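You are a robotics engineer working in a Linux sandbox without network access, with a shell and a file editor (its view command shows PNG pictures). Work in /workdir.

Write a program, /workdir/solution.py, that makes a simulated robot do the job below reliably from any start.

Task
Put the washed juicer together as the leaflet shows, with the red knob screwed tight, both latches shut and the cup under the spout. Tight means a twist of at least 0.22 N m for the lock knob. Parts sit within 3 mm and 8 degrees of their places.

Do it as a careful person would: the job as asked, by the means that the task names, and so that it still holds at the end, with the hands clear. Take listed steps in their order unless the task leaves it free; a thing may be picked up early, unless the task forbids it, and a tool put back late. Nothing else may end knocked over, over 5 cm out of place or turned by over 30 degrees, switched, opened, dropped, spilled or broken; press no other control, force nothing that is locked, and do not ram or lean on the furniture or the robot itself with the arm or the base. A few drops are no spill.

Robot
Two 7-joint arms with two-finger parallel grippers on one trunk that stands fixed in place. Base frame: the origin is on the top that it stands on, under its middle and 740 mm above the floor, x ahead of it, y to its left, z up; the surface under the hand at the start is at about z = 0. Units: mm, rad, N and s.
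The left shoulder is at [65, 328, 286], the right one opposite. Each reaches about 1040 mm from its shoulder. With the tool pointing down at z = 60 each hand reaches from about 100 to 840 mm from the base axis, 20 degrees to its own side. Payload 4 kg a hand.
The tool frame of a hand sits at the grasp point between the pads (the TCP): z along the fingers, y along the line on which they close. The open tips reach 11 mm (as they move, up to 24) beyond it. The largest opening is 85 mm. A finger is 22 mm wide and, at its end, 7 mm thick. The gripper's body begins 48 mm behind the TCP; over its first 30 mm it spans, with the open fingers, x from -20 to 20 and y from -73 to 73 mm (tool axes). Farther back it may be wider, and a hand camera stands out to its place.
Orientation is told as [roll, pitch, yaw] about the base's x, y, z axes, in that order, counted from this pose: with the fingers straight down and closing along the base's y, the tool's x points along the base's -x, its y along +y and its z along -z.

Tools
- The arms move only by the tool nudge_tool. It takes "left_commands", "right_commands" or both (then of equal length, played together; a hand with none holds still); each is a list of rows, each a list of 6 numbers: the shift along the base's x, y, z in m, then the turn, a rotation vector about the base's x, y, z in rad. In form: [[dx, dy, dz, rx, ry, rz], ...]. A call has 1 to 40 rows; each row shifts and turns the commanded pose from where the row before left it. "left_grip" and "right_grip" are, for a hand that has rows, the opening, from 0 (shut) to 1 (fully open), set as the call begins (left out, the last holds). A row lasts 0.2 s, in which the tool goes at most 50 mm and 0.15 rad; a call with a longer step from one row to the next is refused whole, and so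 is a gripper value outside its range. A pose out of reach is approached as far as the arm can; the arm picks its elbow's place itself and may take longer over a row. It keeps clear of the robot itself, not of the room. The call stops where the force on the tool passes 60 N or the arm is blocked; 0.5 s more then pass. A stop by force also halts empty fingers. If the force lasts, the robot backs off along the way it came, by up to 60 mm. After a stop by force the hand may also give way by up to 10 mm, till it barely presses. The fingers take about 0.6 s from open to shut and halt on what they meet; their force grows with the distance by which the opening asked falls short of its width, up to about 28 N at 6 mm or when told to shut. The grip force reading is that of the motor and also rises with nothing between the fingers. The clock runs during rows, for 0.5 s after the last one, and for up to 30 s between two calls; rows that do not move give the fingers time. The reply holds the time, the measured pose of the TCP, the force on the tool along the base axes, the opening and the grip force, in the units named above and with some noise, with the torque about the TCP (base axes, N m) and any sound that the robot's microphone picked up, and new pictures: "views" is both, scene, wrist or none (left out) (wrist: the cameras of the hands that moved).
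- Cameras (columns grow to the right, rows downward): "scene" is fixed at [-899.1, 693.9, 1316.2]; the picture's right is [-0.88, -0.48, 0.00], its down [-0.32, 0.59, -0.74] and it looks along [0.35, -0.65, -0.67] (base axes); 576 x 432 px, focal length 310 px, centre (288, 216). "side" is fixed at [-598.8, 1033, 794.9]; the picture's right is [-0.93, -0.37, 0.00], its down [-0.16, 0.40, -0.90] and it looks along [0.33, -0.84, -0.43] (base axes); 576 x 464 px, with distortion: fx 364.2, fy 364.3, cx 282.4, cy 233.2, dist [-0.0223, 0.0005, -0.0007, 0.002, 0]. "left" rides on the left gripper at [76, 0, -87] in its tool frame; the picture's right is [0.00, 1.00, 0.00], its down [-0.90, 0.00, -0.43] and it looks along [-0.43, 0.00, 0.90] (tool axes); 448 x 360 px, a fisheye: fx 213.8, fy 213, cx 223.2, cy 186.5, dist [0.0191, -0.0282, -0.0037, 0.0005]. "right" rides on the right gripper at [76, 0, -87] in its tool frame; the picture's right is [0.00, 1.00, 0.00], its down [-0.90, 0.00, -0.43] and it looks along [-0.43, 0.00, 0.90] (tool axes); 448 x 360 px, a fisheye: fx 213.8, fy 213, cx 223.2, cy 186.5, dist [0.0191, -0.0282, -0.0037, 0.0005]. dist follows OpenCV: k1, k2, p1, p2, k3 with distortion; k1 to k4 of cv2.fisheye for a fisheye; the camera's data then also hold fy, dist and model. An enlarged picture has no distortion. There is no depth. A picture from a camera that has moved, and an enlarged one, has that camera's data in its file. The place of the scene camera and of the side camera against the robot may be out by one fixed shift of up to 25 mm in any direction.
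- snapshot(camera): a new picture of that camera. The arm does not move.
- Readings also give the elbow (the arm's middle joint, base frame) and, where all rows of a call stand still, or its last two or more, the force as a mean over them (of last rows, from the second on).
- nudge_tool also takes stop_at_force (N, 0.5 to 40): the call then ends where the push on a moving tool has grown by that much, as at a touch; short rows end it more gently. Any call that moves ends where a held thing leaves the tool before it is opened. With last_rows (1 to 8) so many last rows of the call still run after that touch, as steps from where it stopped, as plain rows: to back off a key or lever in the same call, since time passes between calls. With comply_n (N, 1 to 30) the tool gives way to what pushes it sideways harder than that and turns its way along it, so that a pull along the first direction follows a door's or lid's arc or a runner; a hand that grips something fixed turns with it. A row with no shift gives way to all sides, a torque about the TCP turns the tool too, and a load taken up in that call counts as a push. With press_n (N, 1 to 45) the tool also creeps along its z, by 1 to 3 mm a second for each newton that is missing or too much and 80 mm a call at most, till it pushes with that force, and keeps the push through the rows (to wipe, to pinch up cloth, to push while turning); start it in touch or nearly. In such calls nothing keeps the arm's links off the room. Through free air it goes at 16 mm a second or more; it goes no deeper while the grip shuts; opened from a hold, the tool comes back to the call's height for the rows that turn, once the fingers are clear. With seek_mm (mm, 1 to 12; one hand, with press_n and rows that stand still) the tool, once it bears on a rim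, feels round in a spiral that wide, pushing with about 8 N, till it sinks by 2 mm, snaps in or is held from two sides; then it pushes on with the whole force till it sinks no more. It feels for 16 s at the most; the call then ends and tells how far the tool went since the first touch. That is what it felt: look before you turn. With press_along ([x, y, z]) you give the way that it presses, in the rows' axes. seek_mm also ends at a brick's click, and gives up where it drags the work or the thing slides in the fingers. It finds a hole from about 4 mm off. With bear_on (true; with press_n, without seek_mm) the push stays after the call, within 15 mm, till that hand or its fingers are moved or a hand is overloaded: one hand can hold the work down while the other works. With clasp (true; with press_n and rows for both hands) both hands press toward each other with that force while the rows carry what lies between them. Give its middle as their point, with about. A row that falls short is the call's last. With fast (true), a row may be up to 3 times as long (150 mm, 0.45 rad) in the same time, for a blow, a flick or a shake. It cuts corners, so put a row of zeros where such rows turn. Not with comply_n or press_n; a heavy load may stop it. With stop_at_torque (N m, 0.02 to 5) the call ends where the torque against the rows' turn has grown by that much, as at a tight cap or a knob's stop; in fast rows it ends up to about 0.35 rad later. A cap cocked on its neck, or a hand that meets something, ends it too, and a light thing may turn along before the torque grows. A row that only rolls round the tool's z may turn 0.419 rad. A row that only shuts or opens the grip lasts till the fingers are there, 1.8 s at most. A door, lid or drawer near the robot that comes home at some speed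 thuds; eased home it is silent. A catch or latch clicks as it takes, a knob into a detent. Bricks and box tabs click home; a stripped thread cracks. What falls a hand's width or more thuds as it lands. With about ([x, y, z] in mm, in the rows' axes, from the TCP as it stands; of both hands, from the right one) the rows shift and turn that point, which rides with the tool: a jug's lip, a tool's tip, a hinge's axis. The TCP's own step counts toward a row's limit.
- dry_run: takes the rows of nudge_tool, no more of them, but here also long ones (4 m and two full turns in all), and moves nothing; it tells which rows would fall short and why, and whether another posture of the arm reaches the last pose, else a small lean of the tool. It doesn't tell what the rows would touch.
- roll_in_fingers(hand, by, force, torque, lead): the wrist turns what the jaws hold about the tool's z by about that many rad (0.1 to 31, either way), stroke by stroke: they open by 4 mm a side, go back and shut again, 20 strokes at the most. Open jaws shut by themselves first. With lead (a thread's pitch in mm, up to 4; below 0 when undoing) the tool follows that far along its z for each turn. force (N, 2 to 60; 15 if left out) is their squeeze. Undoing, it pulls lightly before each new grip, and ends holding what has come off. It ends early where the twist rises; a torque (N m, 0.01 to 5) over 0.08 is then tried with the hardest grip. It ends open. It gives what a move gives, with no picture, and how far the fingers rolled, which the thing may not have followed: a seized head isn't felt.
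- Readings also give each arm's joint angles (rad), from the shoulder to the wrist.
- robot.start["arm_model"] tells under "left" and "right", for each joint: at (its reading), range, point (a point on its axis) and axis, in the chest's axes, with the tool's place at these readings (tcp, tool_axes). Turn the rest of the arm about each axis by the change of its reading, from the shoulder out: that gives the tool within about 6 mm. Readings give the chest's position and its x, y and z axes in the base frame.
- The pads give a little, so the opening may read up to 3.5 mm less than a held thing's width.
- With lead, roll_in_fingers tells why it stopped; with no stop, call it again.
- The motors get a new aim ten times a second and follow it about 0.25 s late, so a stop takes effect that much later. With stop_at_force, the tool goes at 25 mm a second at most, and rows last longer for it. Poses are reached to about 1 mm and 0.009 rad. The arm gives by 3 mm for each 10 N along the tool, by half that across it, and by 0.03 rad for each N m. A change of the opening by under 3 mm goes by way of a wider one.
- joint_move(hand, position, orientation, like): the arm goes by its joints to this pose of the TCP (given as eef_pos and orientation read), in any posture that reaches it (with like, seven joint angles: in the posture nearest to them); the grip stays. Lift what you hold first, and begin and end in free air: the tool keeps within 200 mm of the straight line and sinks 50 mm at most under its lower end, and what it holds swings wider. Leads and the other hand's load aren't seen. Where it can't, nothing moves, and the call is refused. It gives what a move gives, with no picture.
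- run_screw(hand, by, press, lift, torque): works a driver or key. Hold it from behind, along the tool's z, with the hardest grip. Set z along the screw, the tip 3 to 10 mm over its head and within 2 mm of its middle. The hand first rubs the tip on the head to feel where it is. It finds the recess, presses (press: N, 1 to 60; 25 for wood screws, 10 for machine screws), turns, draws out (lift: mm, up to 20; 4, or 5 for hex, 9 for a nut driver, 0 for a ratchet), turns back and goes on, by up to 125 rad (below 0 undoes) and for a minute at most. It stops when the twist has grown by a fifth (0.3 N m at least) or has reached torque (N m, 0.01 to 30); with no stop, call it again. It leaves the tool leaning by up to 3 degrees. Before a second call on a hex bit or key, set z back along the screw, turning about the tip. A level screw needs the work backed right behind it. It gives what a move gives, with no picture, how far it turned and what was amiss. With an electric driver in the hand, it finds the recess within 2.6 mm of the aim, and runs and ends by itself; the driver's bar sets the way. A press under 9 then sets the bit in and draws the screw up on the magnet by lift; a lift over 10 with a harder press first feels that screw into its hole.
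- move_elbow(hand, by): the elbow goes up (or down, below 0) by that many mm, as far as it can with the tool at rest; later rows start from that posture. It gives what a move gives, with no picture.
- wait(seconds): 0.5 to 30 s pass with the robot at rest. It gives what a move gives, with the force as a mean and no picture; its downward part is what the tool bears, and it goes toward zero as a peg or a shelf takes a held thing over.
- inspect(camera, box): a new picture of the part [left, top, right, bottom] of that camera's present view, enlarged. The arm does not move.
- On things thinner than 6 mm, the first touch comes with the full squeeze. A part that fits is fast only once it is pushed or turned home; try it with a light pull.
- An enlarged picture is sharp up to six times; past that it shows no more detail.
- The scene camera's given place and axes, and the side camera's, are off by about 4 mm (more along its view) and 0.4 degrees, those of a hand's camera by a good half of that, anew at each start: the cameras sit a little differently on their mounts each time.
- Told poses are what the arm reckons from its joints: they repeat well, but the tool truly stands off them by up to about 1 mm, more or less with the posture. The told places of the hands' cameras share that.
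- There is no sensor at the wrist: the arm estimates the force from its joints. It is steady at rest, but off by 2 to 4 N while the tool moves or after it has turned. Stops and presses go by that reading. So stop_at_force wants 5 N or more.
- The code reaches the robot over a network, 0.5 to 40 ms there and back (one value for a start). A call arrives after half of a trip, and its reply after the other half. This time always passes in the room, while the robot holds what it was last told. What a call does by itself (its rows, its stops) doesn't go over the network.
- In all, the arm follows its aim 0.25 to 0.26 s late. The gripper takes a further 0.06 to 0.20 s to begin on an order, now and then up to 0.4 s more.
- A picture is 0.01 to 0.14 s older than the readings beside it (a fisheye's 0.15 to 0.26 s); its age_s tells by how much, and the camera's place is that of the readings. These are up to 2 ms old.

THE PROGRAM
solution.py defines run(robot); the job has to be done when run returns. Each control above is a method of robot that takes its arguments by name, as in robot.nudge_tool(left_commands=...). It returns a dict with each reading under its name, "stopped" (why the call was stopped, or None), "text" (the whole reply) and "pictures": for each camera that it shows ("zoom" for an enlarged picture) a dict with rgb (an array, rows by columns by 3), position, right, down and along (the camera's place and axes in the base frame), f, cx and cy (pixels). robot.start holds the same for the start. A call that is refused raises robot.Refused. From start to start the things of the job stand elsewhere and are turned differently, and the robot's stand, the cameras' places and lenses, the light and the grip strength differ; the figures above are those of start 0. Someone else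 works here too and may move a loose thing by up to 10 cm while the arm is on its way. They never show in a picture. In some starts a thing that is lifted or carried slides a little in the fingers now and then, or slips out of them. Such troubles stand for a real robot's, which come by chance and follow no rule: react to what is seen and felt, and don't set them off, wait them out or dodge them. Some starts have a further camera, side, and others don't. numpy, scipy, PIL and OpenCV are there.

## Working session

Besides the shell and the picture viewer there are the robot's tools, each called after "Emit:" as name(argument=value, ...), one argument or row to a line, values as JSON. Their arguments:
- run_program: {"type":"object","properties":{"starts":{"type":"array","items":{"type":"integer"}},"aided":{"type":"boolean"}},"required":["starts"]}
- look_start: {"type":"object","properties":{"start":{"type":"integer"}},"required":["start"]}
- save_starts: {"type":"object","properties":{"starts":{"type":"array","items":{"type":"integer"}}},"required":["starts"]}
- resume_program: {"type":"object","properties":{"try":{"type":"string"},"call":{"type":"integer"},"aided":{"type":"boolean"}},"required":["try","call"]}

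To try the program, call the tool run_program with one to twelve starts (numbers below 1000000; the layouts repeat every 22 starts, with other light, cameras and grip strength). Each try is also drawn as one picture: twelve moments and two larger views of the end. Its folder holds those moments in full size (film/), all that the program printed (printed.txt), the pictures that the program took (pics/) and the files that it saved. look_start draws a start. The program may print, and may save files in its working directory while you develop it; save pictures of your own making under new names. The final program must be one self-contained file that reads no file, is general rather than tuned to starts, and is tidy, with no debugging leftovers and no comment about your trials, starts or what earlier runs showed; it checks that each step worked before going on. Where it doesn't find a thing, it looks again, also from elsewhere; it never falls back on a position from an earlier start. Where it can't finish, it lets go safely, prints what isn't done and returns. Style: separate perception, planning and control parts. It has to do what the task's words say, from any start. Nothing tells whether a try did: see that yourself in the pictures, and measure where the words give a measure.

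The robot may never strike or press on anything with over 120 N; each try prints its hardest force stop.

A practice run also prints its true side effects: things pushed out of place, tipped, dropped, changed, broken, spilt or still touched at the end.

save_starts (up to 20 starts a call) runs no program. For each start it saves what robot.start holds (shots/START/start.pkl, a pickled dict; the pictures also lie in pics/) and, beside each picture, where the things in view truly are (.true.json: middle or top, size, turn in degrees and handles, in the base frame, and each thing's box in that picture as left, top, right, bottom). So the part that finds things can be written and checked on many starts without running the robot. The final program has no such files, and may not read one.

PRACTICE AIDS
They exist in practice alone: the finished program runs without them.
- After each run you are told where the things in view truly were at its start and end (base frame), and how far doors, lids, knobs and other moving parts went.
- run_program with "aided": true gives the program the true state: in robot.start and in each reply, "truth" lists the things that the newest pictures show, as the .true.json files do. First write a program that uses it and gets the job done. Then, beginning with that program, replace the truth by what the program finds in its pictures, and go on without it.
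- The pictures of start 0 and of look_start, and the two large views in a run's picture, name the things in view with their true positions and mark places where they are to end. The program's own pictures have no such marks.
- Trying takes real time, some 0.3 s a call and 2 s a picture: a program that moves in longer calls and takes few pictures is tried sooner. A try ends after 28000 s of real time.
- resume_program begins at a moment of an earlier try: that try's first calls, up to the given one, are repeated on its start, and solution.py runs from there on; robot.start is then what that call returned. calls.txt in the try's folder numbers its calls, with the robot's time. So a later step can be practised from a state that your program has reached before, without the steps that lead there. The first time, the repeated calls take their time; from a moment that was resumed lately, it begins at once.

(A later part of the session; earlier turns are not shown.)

View /workdir/view/a.png

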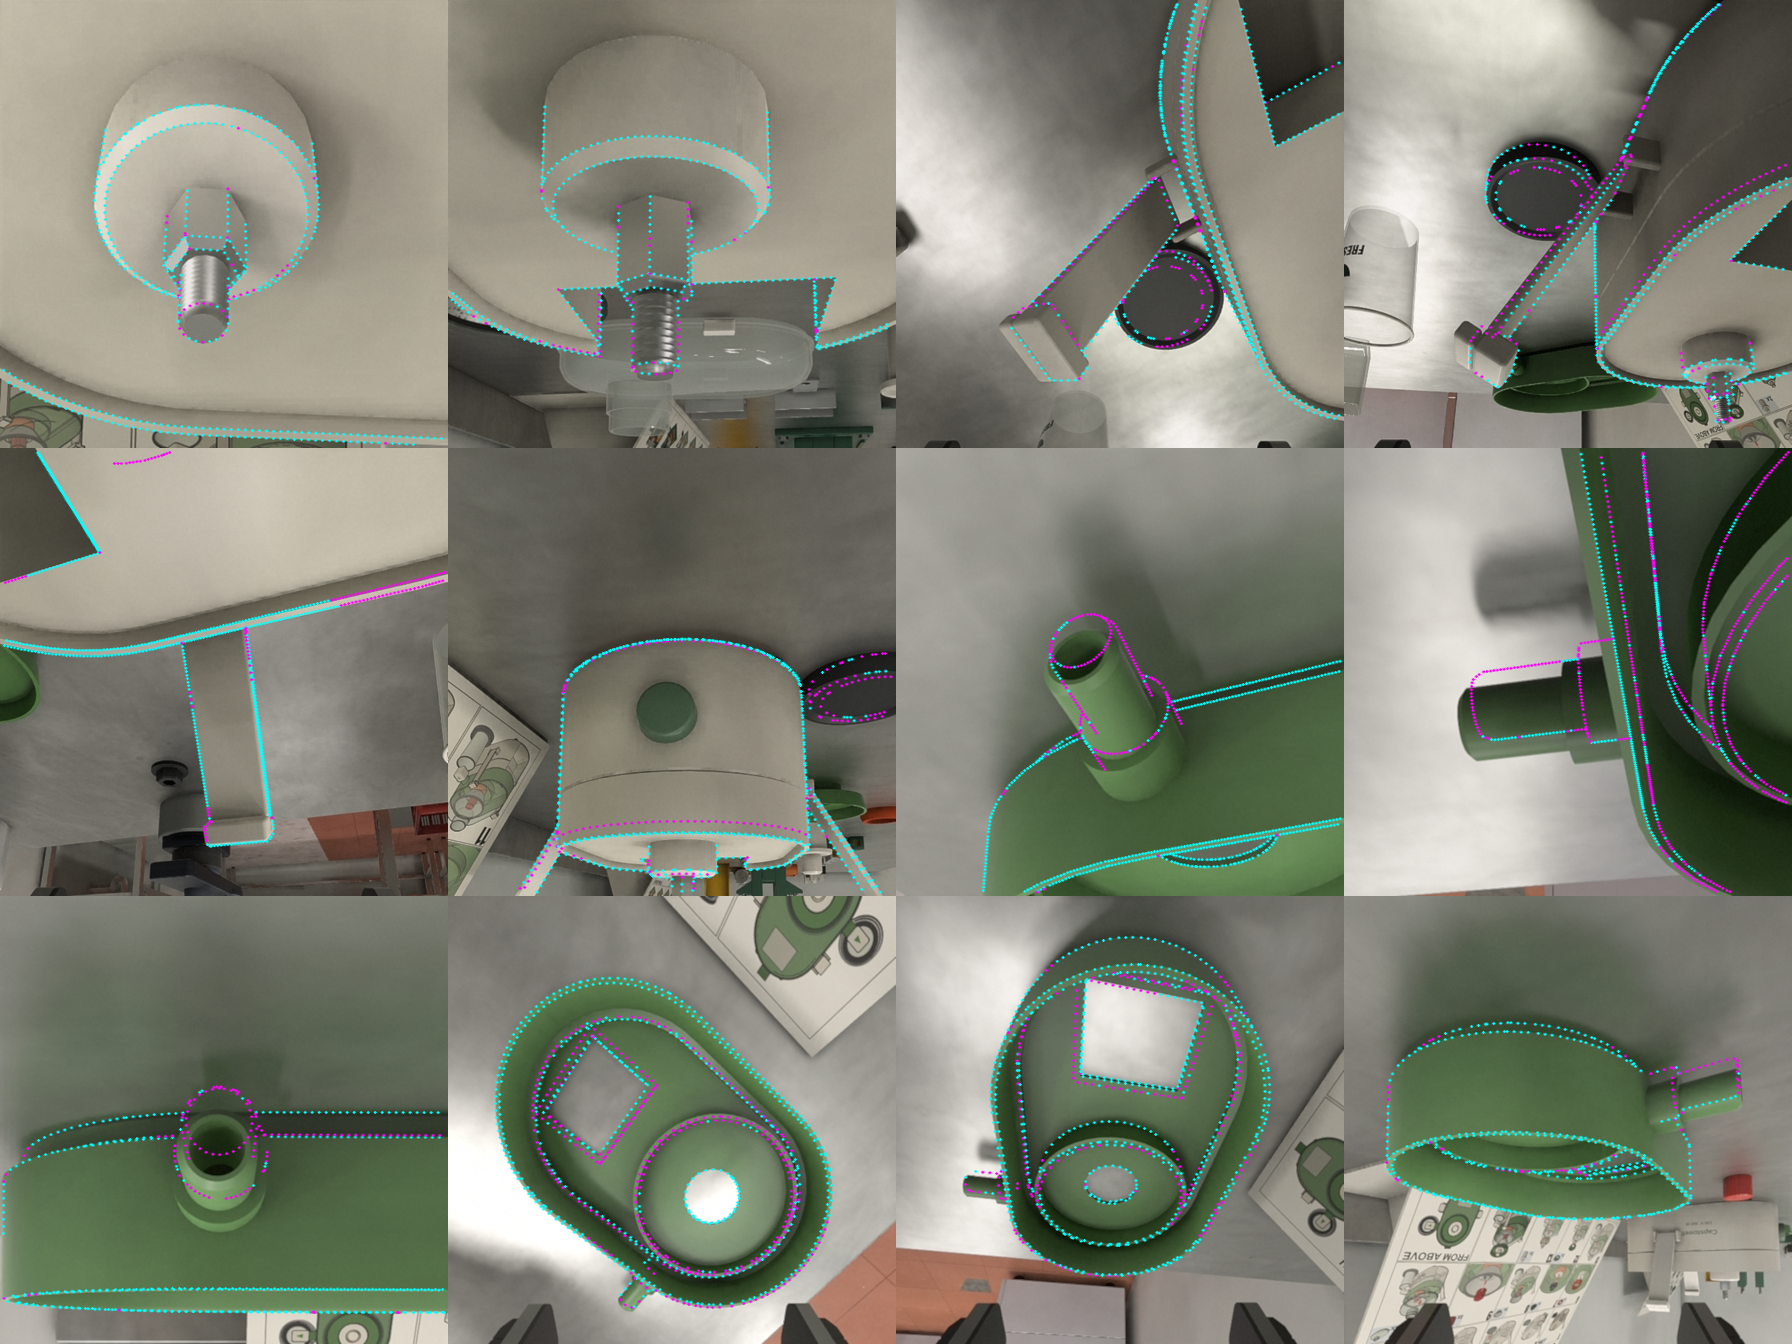

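```bash
cd /workdir; ls -la . src tools view | head -100; cat src/a_geometry.py
```

```text
.:
total 44
drwxr-xr-x  9 agent agent 4096 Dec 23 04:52 .
drwxr-xr-x 22 root  root  4096 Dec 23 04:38 ..
drwxr-xr-x  2 agent agent 4096 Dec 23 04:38 pics
drwxr-xr-x 21 agent agent 4096 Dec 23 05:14 runs
drwxr-xr-x 26 agent agent 4096 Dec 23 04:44 shots
-rw-r--r--  1 agent agent 2452 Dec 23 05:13 solution.py
drwxr-xr-x  3 agent agent 4096 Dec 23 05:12 src
drwxr-xr-x  3 agent agent 4096 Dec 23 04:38 start0
drwxr-xr-x  3 agent agent 4096 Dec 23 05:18 tools
drwxr-xr-x  2 agent agent 4096 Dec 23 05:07 view

src:
total 36
drwxr-xr-x 3 agent agent  4096 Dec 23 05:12 .
drwxr-xr-x 9 agent agent  4096 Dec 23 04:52 ..
drwxr-xr-x 2 agent agent  4096 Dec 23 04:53 __pycache__
-rw-r--r-- 1 agent agent  2314 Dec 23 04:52 a_geometry.py
-rw-r--r-- 1 agent agent  6246 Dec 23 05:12 b_shapes.py
-rw-r--r-- 1 agent agent 10330 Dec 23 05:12 d_vision.py

tools:
total 68
drwxr-xr-x 3 agent agent 4096 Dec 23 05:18 .
drwxr-xr-x 9 agent agent 4096 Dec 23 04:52 ..
drwxr-xr-x 2 agent agent 4096 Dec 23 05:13 __pycache__
-rw-r--r-- 1 agent agent  572 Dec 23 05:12 d1.py
-rw-r--r-- 1 agent agent 1502 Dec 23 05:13 d2.py
-rw-r--r-- 1 agent agent 1395 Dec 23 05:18 d3.py
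-rw-r--r-- 1 agent agent 5956 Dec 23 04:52 dev.py
-rw-r--r-- 1 agent agent 3605 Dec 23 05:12 dims.py
-rw-r--r-- 1 agent agent 2819 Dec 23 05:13 explore2.py
-rw-r--r-- 1 agent agent  996 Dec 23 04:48 mosaic.py
-rw-r--r-- 1 agent agent 6020 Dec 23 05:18 protos.py
-rw-r--r-- 1 agent agent 1392 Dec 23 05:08 rect.py
-rw-r--r-- 1 agent agent  591 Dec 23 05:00 show.py
-rw-r--r-- 1 agent agent  790 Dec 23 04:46 tile.py
-rw-r--r-- 1 agent agent  264 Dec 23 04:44 truth.py

view:
total 9072
drwxr-xr-x 2 agent agent    4096 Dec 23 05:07 .
drwxr-xr-x 9 agent agent    4096 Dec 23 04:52 ..
-rw-r--r-- 1 agent agent 2823127 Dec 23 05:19 a.png
-rw-r--r-- 1 agent agent 3331652 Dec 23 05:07 b.png
-rw-r--r-- 1 agent agent 3118226 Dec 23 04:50 leaflet.png
import math

import cv2
import numpy as np
from scipy import ndimage, optimize
from scipy.spatial.transform import Rotation

# ======================================================================================
# Geometry: rigid poses as 4 x 4 matrices, in mm and rad
# ======================================================================================

HANDS = ("left", "right")
TOOL_DOWN = np.diag([-1.0, 1.0, -1.0])
UP = np.array([0.0, 0.0, 1.0])


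def unit(v):
    v = np.asarray(v, float)
    return v / np.maximum(np.linalg.norm(v, axis=-1, keepdims=True), 1e-12)


def wrap(angle, period=2 * math.pi):
    return (angle + period / 2) % period - period / 2


def rot(vector):
    return Rotation.from_rotvec(vector).as_matrix()


def rotvec(matrix):
    return Rotation.from_matrix(matrix).as_rotvec()


def frame(position=(0, 0, 0), rotation=None):
    pose = np.eye(4)
    pose[:3, 3] = position
    if rotation is not None:
        pose[:3, :3] = rotation
    return pose


def shift(x=0.0, y=0.0, z=0.0):
    return frame((x, y, z))


def turn(x=0.0, y=0.0, z=0.0):
    return frame(rotation=rot((x, y, z)))


def upright(x, y, z=0.0, yaw=0.0):
    return frame((x, y, z), rot((0, 0, yaw)))


def inverse(pose):
    return frame(-pose[:3, :3].T @ pose[:3, 3], pose[:3, :3].T)


def apply(pose, points):
    return np.asarray(points, float) @ pose[:3, :3].T + pose[:3, 3]


def yaw_of(pose):
    return math.atan2(pose[1, 0] - pose[0, 1], pose[0, 0] + pose[1, 1])


def tilt_of(pose):
    return math.acos(np.clip(pose[2, 2], -1, 1))


def gap(a, b):
    """Distance and angle between two poses."""
    return np.linalg.norm(a[:3, 3] - b[:3, 3]), np.linalg.norm(rotvec(a[:3, :3] @ b[:3, :3].T))


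def between(a, b, share):
    spin = rotvec(b[:3, :3] @ a[:3, :3].T)
    return frame(a[:3, 3] + share * (b[:3, 3] - a[:3, 3]), rot(share * spin) @ a[:3, :3])


def tool_frame(position, along, closing):
    """Tool pose whose fingers point `along` and close on the line `closing`."""
    z = unit(along)
    y = unit(np.asarray(closing, float) - z * (z @ closing))
    return frame(position, np.column_stack([np.cross(y, z), y, z]))


def polar(radius, angle, z=0.0):
    angle = np.asarray(angle, float)
    return np.stack(np.broadcast_arrays(radius * np.cos(angle), radius * np.sin(angle), z), -1)
```

```bash
cd /workdir; cat src/b_shapes.py src/d_vision.py
```

```text
from a_geometry import *

# ======================================================================================
# Shapes: triangle meshes with the edges that a camera can see
# ======================================================================================

SIDES = 48


def stadium(radius, length=0.0):
    """Outline of a circle about the origin, drawn out towards -y by `length`."""
    if not length:
        return polar(radius, np.arange(SIDES) * 2 * math.pi / SIDES)[:, :2]
    half = polar(radius, np.linspace(0, math.pi, SIDES // 2 + 1))[:, :2]
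    return np.vstack([half, -half - (0, length)])


def hexagon(flats, corners=6):
    """Hexagon with a corner on +x, `flats` across, with `corners` points on its outline."""
    angle = np.arange(corners) * 2 * math.pi / corners
    return polar(flats / 2 / np.cos(angle % (math.pi / 3) - math.pi / 6), angle)[:, :2]


def rounded(half_x, half_y, radius):
    arc = np.linspace(0, math.pi / 2, 5)
    signs = ((1, 1), (-1, 1), (-1, -1), (1, -1))
    return np.vstack([polar(radius, arc + k * math.pi / 2)[:, :2] + (sx * (half_x - radius), sy * (half_y - radius))
                      for k, (sx, sy) in enumerate(signs)])


def ring(outline, z):
    return np.column_stack([outline, np.full(len(outline), float(z))])


def cap(points):
    """Triangles that fill a flat outline which runs anticlockwise about z."""
    left, out = list(range(len(points))), []
    while len(left) > 3:
        for k in range(len(left)):
            ear = [left[k - 1], left[k], left[(k + 1) % len(left)]]
            corners = points[ear, :2]
            sides = np.roll(corners, -1, 0) - corners
            rest = points[[i for i in left if i not in ear], None, :2] - corners
            inside = (sides[:, 0] * rest[..., 1] - sides[:, 1] * rest[..., 0] > -1e-9).all(1)
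            if sides[0, 0] * sides[1, 1] - sides[0, 1] * sides[1, 0] > 1e-9 and not inside.any():
                break
        out.append(ear)
        del left[k]
    return points[np.array(out + [left])]


class Shape:
    """Triangles, and the outward edges between them, each with the normals of its two faces."""

    def __init__(self, triangles, opaque, edges, normals, sharp):
        self.triangles, self.opaque = triangles, opaque
        self.edges, self.normals, self.sharp = edges, normals, sharp
        self._skin = None

    @classmethod
    def loft(cls, rings, hollow=False, clear=False, smooth=False):
        """Skin over rings that go up the outside; a hollow shape goes on down the inside."""
        rings = np.array(list(rings) + ([rings[0]] if hollow else []), float)
        a, d = rings[:-1], rings[1:]
        b, c = np.roll(a, -1, 1), np.roll(d, -1, 1)
        faces = [np.stack([a, b, c], 2).reshape(-1, 3, 3), np.stack([a, c, d], 2).reshape(-1, 3, 3)]
        if not hollow:
            faces += [cap(rings[0])[:, ::-1], cap(rings[-1])]
        faces = np.concatenate(faces)
        normal = unit(np.cross(faces[:, 1] - faces[:, 0], faces[:, 2] - faces[:, 0]))
        seen, edges, normals = {}, [], []
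        for index, face in enumerate(faces):
            for k in range(3):
                p, q = face[k], face[(k + 1) % 3]
                other = seen.get((q.tobytes(), p.tobytes()))
                if other is None:
                    seen[p.tobytes(), q.tobytes()] = index
                elif np.cross(normal[index], normal[other]) @ unit(q - p) > 0.02:
                    edges.append((p, q))
                    normals.append((normal[index], normal[other]))
        normals = np.array(normals)
        sharp = ((normals[:, 0] * normals[:, 1]).sum(1) < 0.88) & (not smooth)
        return cls(faces, np.full(len(faces), not clear), np.array(edges), normals, np.where(sharp, 1 + clear, 0))

    @classmethod
    def lathe(cls, profile, length=0.0, **kind):
        return cls.loft([ring(stadium(r, length), z) for r, z in profile], **kind)

    @classmethod
    def prism(cls, outline, low, high, **kind):
        return cls.loft([ring(outline, low), ring(outline, high)], **kind)

    @classmethod
    def box(cls, x, y, z, **kind):
        return cls.prism([(x[0], y[0]), (x[1], y[0]), (x[1], y[1]), (x[0], y[1])], *z, **kind)

    @classmethod
    def pebble(cls, centre, size, radius):
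        """Box with all its edges rounded."""
        half, rings = np.array(size) / 2, []
        for angle in np.r_[np.linspace(-1.4, 0, 4), np.linspace(1e-9, 1.4, 4)]:
            inset = radius * (1 - math.cos(angle))
            z = (half[2] - radius) * (1 if angle > 0 else -1) + radius * math.sin(angle)
            rings.append(ring(rounded(half[0] - inset, half[1] - inset, radius - inset), z) + centre)
        return cls.loft(rings, smooth=True)

    def __add__(self, other):
        names = ("triangles", "opaque", "edges", "normals", "sharp")
        return Shape(*(np.concatenate([getattr(self, n), getattr(other, n)]) for n in names))

    def moved(self, pose):
        return Shape(apply(pose, self.triangles), self.opaque, apply(pose, self.edges),
                     self.normals @ pose[:3, :3].T, self.sharp)

    def plain(self):
        """The same solid with no edges to look for."""
        return Shape(self.triangles, self.opaque, self.edges[:0], self.normals[:0], self.sharp[:0])

    def outline(self, eye):
        """Indices of the edges that stand out when seen from `eye`: creases and silhouettes."""
        facing = np.einsum("efk,ek->ef", self.normals, eye - self.edges.mean(1)) > 0
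        shown = (facing[:, 0] != facing[:, 1]) | ((self.sharp == 1) & facing.any(1)) | (self.sharp == 2)
        return np.flatnonzero(shown)

    def skin(self, spacing=4.0):
        """Points all over the surface, for clearance checks."""
        if self._skin is None:
            clouds = []
            for a, b, c in self.triangles:
                n = int(max(np.linalg.norm(b - a), np.linalg.norm(c - a), np.linalg.norm(c - b)) / spacing * 1.5) + 1
                i, j = np.triu_indices(n + 1)
                clouds.append(a + np.outer(i, b - a) / n + np.outer(n - j, c - a) / n)
            cloud = np.concatenate(clouds)
            self._skin = cloud[np.unique(np.round(cloud / spacing).astype(int), axis=0, return_index=True)[1]]
        return self._skin
from b_shapes import *

# ======================================================================================
# Perception, part 1: pictures, and fitting a shape's edges to them
# ======================================================================================


def camera_pose(picture):
    axes = np.column_stack([picture["right"], picture["down"], picture["along"]])
    u, _, vt = np.linalg.svd(axes)
    return frame(picture["position"], u @ vt)


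class View:
    """An enlarged picture, which has no distortion, with the place of its camera."""

    def __init__(self, picture, mount=None, blockers=None):
        self.rgb = np.asarray(picture["rgb"])
        self.f, self.centre = float(picture["f"]), np.array([picture["cx"], picture["cy"]], float)
        self.told = camera_pose(picture)
        self.mount = np.eye(4) if mount is None else mount
        self.blockers = np.zeros((0, 3, 3)) if blockers is None else blockers
        self.tone = cv2.GaussianBlur(np.sqrt(self.rgb.astype(np.float32) + 8), (0, 0), 0.7)
        self.size = np.array(self.rgb.shape[1::-1])
        self._fields = {}

    @property
    def pose(self):
        return self.told @ self.mount

    @property
    def eye(self):
        return self.pose[:3, 3]

    def local(self, points):
        return apply(inverse(self.pose), points)

    def pixels(self, local):
        return self.f * local[..., :2] / np.maximum(local[..., 2:], 1e-3) + self.centre

    def project(self, points):
        return self.pixels(self.local(points))

    def inside(self, pixels, margin=3):
        return ((pixels > margin) & (pixels < self.size - 1 - margin)).all(-1)

    def scale(self, point):
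        """Millimetres to a pixel at that point."""
        return max(self.local(point)[2], 20.0) / self.f

    def hidden(self, points, triangles, slack=0.8):
        """Which points lie behind any of the triangles or behind the hand."""
        faces = self.local(np.concatenate([triangles, self.blockers]))
        faces = faces[(faces[..., 2] > 1).all(1)]
        local = self.local(points)
        out = np.zeros(len(points), bool)
        if not len(faces) or not len(points):
            return out
        corner, spot = self.pixels(faces), self.pixels(local)
        side = np.roll(corner, -1, 1) - corner
        area = side[:, 0, 0] * side[:, 1, 1] - side[:, 0, 1] * side[:, 1, 0]
        low, high = corner.min(1), corner.max(1)
        keep = (area < -1e-6) & (low < spot.max(0)).all(1) & (high > spot.min(0)).all(1)
        corner, side, area, low, high, faces = (a[keep] for a in (corner, side, area, low, high, faces))
        x, y = spot[:, :1], spot[:, 1:]
        p, t = np.nonzero((x >= low[:, 0]) & (x <= high[:, 0]) & (y >= low[:, 1]) & (y <= high[:, 1]))
        offset = spot[p, None] - corner[t]
        share = (side[t, :, 0] * offset[..., 1] - side[t, :, 1] * offset[..., 0]) / area[t, None]
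        depth = 1 / np.maximum((share / faces[t][:, [2, 0, 1], 2]).sum(1), 1e-9)
        out[p[(share >= 0).all(1) & (depth < local[p, 2] - slack)]] = True
        return out

    def field(self, blur):
        """Edge direction as a doubled angle, with a length of 1 on a clear edge and 0 on a plain face."""
        if blur not in self._fields:
            self._fields[blur] = edge_field(self.tone, blur)
        return self._fields[blur]


def edge_field(tone, blur, faint=0.07):
    gx, gy = (cv2.Sobel(tone, cv2.CV_32F, *order, scale=1 / 8) for order in ((1, 0), (0, 1)))
    xx, yy, xy = (gx * gx).mean(2), (gy * gy).mean(2), (gx * gy).mean(2)
    field = np.dstack([xx - yy, 2 * xy]) / (xx + yy + faint ** 2)[..., None]
    return cv2.GaussianBlur(field, (0, 0), blur) * math.sqrt(1 + blur * blur / 2.5) if blur else field


def lookup(image, pixels):
    """The image at fractional pixels, zero outside it."""
    flat = np.ascontiguousarray(pixels.reshape(-1, 2), np.float32)
    flat = np.concatenate([flat, np.zeros((-len(flat) % 1024 or 1024, 2), np.float32)]).reshape(-1, 1024, 2)
    values = cv2.remap(image, flat, None, cv2.INTER_LINEAR)
    return values.reshape(-1, *image.shape[2:])[:pixels.size // 2].reshape(pixels.shape[:-1] + image.shape[2:])


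class Trace:
    """Points on those edges of a shape that one view should show, in the shape's own frame."""

    def __init__(self, view, shape, pose, others=None, step=4.0, most=700):
        self.view = view
        index = shape.outline(apply(inverse(pose), view.eye))
        local = view.local(apply(pose, shape.edges[index]))
        ahead = (local[..., 2] > 5).all(1)
        index, ends = index[ahead], view.pixels(local[ahead])
        length = np.linalg.norm(ends[:, 1] - ends[:, 0], axis=1)
        total = np.r_[0, np.cumsum(length)]
        at = np.arange(0.5, total[-1], step)
        which = np.searchsorted(total, at) - 1
        edge, share = index[which], (at - total[which]) / length[which]
        along = shape.edges[edge, 1] - shape.edges[edge, 0]
        points = shape.edges[edge, 0] + share[:, None] * along
        keep = np.flatnonzero(view.inside(view.project(apply(pose, points))))
        keep = keep[::len(keep) // (2 * most) + 1]
        self.framed = len(keep)
        solid = apply(pose, shape.triangles[shape.opaque])
        keep = keep[~view.hidden(apply(pose, points[keep]), solid if others is None else np.concatenate([solid, others]))]
        self.edge, self.share = edge[keep], share[keep]
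        self.points, self.along = points[keep], unit(along[keep])

    def __len__(self):
        return len(self.points)

    def drawn(self, poses):
        """Camera coordinates, pixels and edge normals of the points, for one pose or many."""
        relative = inverse(self.view.pose) @ poses
        turned = np.swapaxes(relative[..., :3, :3], -1, -2)
        local, along = self.points @ turned + relative[..., None, :3, 3], self.along @ turned
        tangent = unit(along[..., :2] * local[..., 2:] - local[..., :2] * along[..., 2:])
        return local, self.view.pixels(local), tangent[..., ::-1] * (1, -1)

    def response(self, poses, blur=0):
        """How well the picture bears out each point: 1 on an edge that runs its way."""
        _, pixels, normal = self.drawn(poses)
        field = lookup(self.view.field(blur), pixels)
        x, y = normal[..., 0], normal[..., 1]
        return field[..., 0] * (x * x - y * y) + field[..., 1] * 2 * x * y

    def measure(self, pose, reach):
        """For each point: how far off the picture's edge lies along its normal, and how plain it is."""
        local, pixels, normal = self.drawn(pose)
        count = int(math.ceil(reach)) + 2
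        steps = np.arange(-count, count + 1)
        sideways = np.array([-1.5, 0, 1.5])[:, None, None] * (normal[:, ::-1] * (1, -1))[:, None, None]
        line = pixels[:, None, None] + steps[:, None] * normal[:, None, None] + sideways
        profile = lookup(self.view.tone, np.clip(line, 0, self.view.size - 1)).mean(1)
        slope = np.sqrt(((profile[:, 2:] - profile[:, :-2]) ** 2).mean(2)) / 2
        before, here, after = slope[:, :-2], slope[:, 1:-1], slope[:, 2:]
        where = steps[2:-2] + 0.5 * (before - after) / np.minimum(before - 2 * here + after, -1e-6)
        plain = here ** 2 / (here ** 2 + 0.06 ** 2)
        merit = ((here >= before) & (here > after)) * plain * here ** 0.3 * np.exp(-1.2 * np.minimum((where / reach) ** 2, 9))
        best = (np.arange(len(self)), merit.argmax(1))
        found = merit[best] > 1e-3
        return local, normal, np.where(found, where[best], 0), plain[best] * found

    def support(self, pose, within=1.3):
        """For each point, 0 to 1: whether an edge of its direction lies right there."""
        _, _, offset, plain = self.measure(pose, 2.0)
        return (np.abs(offset) < within) * np.clip(self.response(pose) * 2, 0, 1) * (plain > 0.15)


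def twist(vector):
    return frame(vector[:3], rot(vector[3:]))


def fit(views, shape, pose, loose, others=None, reaches=(5, 3, 2, 1.5), about=None, mount_loose=None, step=4.0):
    """Moves `pose` till the shape's edges lie on those of the views.

    `loose` tells how far the pose may be out, as three shifts and three turns in the frame `about`.
    With `mount_loose` the camera's seat on the hand, which the views share, is corrected as well.
    """
    about = pose if about is None else about
    held = inverse(about) @ pose
    spread = np.maximum(np.r_[loose, np.zeros(6) if mount_loose is None else mount_loose], 1e-6)
    state, mount = np.zeros(12), views[0].mount.copy()
    for reach in reaches:
        traces = [t for t in (Trace(v, shape, pose, others, step) for v in views) if len(t)]
        if not traces:
            break
        for _ in range(2):
            rows, offsets, weights = [], [], []
            base = about @ twist(state[:6])
            for trace in traces:
                local, normal, offset, plain = trace.measure(pose, reach)
                depth = local[:, 2:]
                pull = trace.view.f / depth * np.hstack([normal, -(normal * local[:, :2] / depth).sum(1, keepdims=True)])
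                own = pull @ (inverse(trace.view.pose) @ base)[:3, :3]
                rows.append(np.hstack([own, np.cross(apply(held, trace.points), own), -pull, -np.cross(local, pull)]))
                offsets.append(offset)
                weights.append(plain)
            rows, offsets, weights = np.vstack(rows) * spread, np.concatenate(offsets), np.concatenate(weights)
            change = np.zeros(12)
            for width in (reach, reach * 0.6, reach * 0.4):
                weight = weights / (1 + ((offsets - rows @ change) / width) ** 2) ** 2 * 0.5
                change = np.linalg.solve((rows.T * weight) @ rows + np.eye(12), (rows.T * weight) @ offsets - state / spread)
            state += change * spread
            pose = about @ twist(state[:6]) @ held
            if mount_loose is not None:
                views[0].mount[:] = mount @ twist(state[6:])
    return pose


def agreement(views, shape, pose, others=None):
    """The share of the shape's visible edges that the views bear out, and how many points tell so."""
    traces = [t for t in (Trace(v, shape, pose, others) for v in views) if len(t)]
    votes = np.concatenate([t.support(pose) for t in traces] + [np.zeros(0)])
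    return (float(votes.mean()) if len(votes) else 0.0), len(votes)
```

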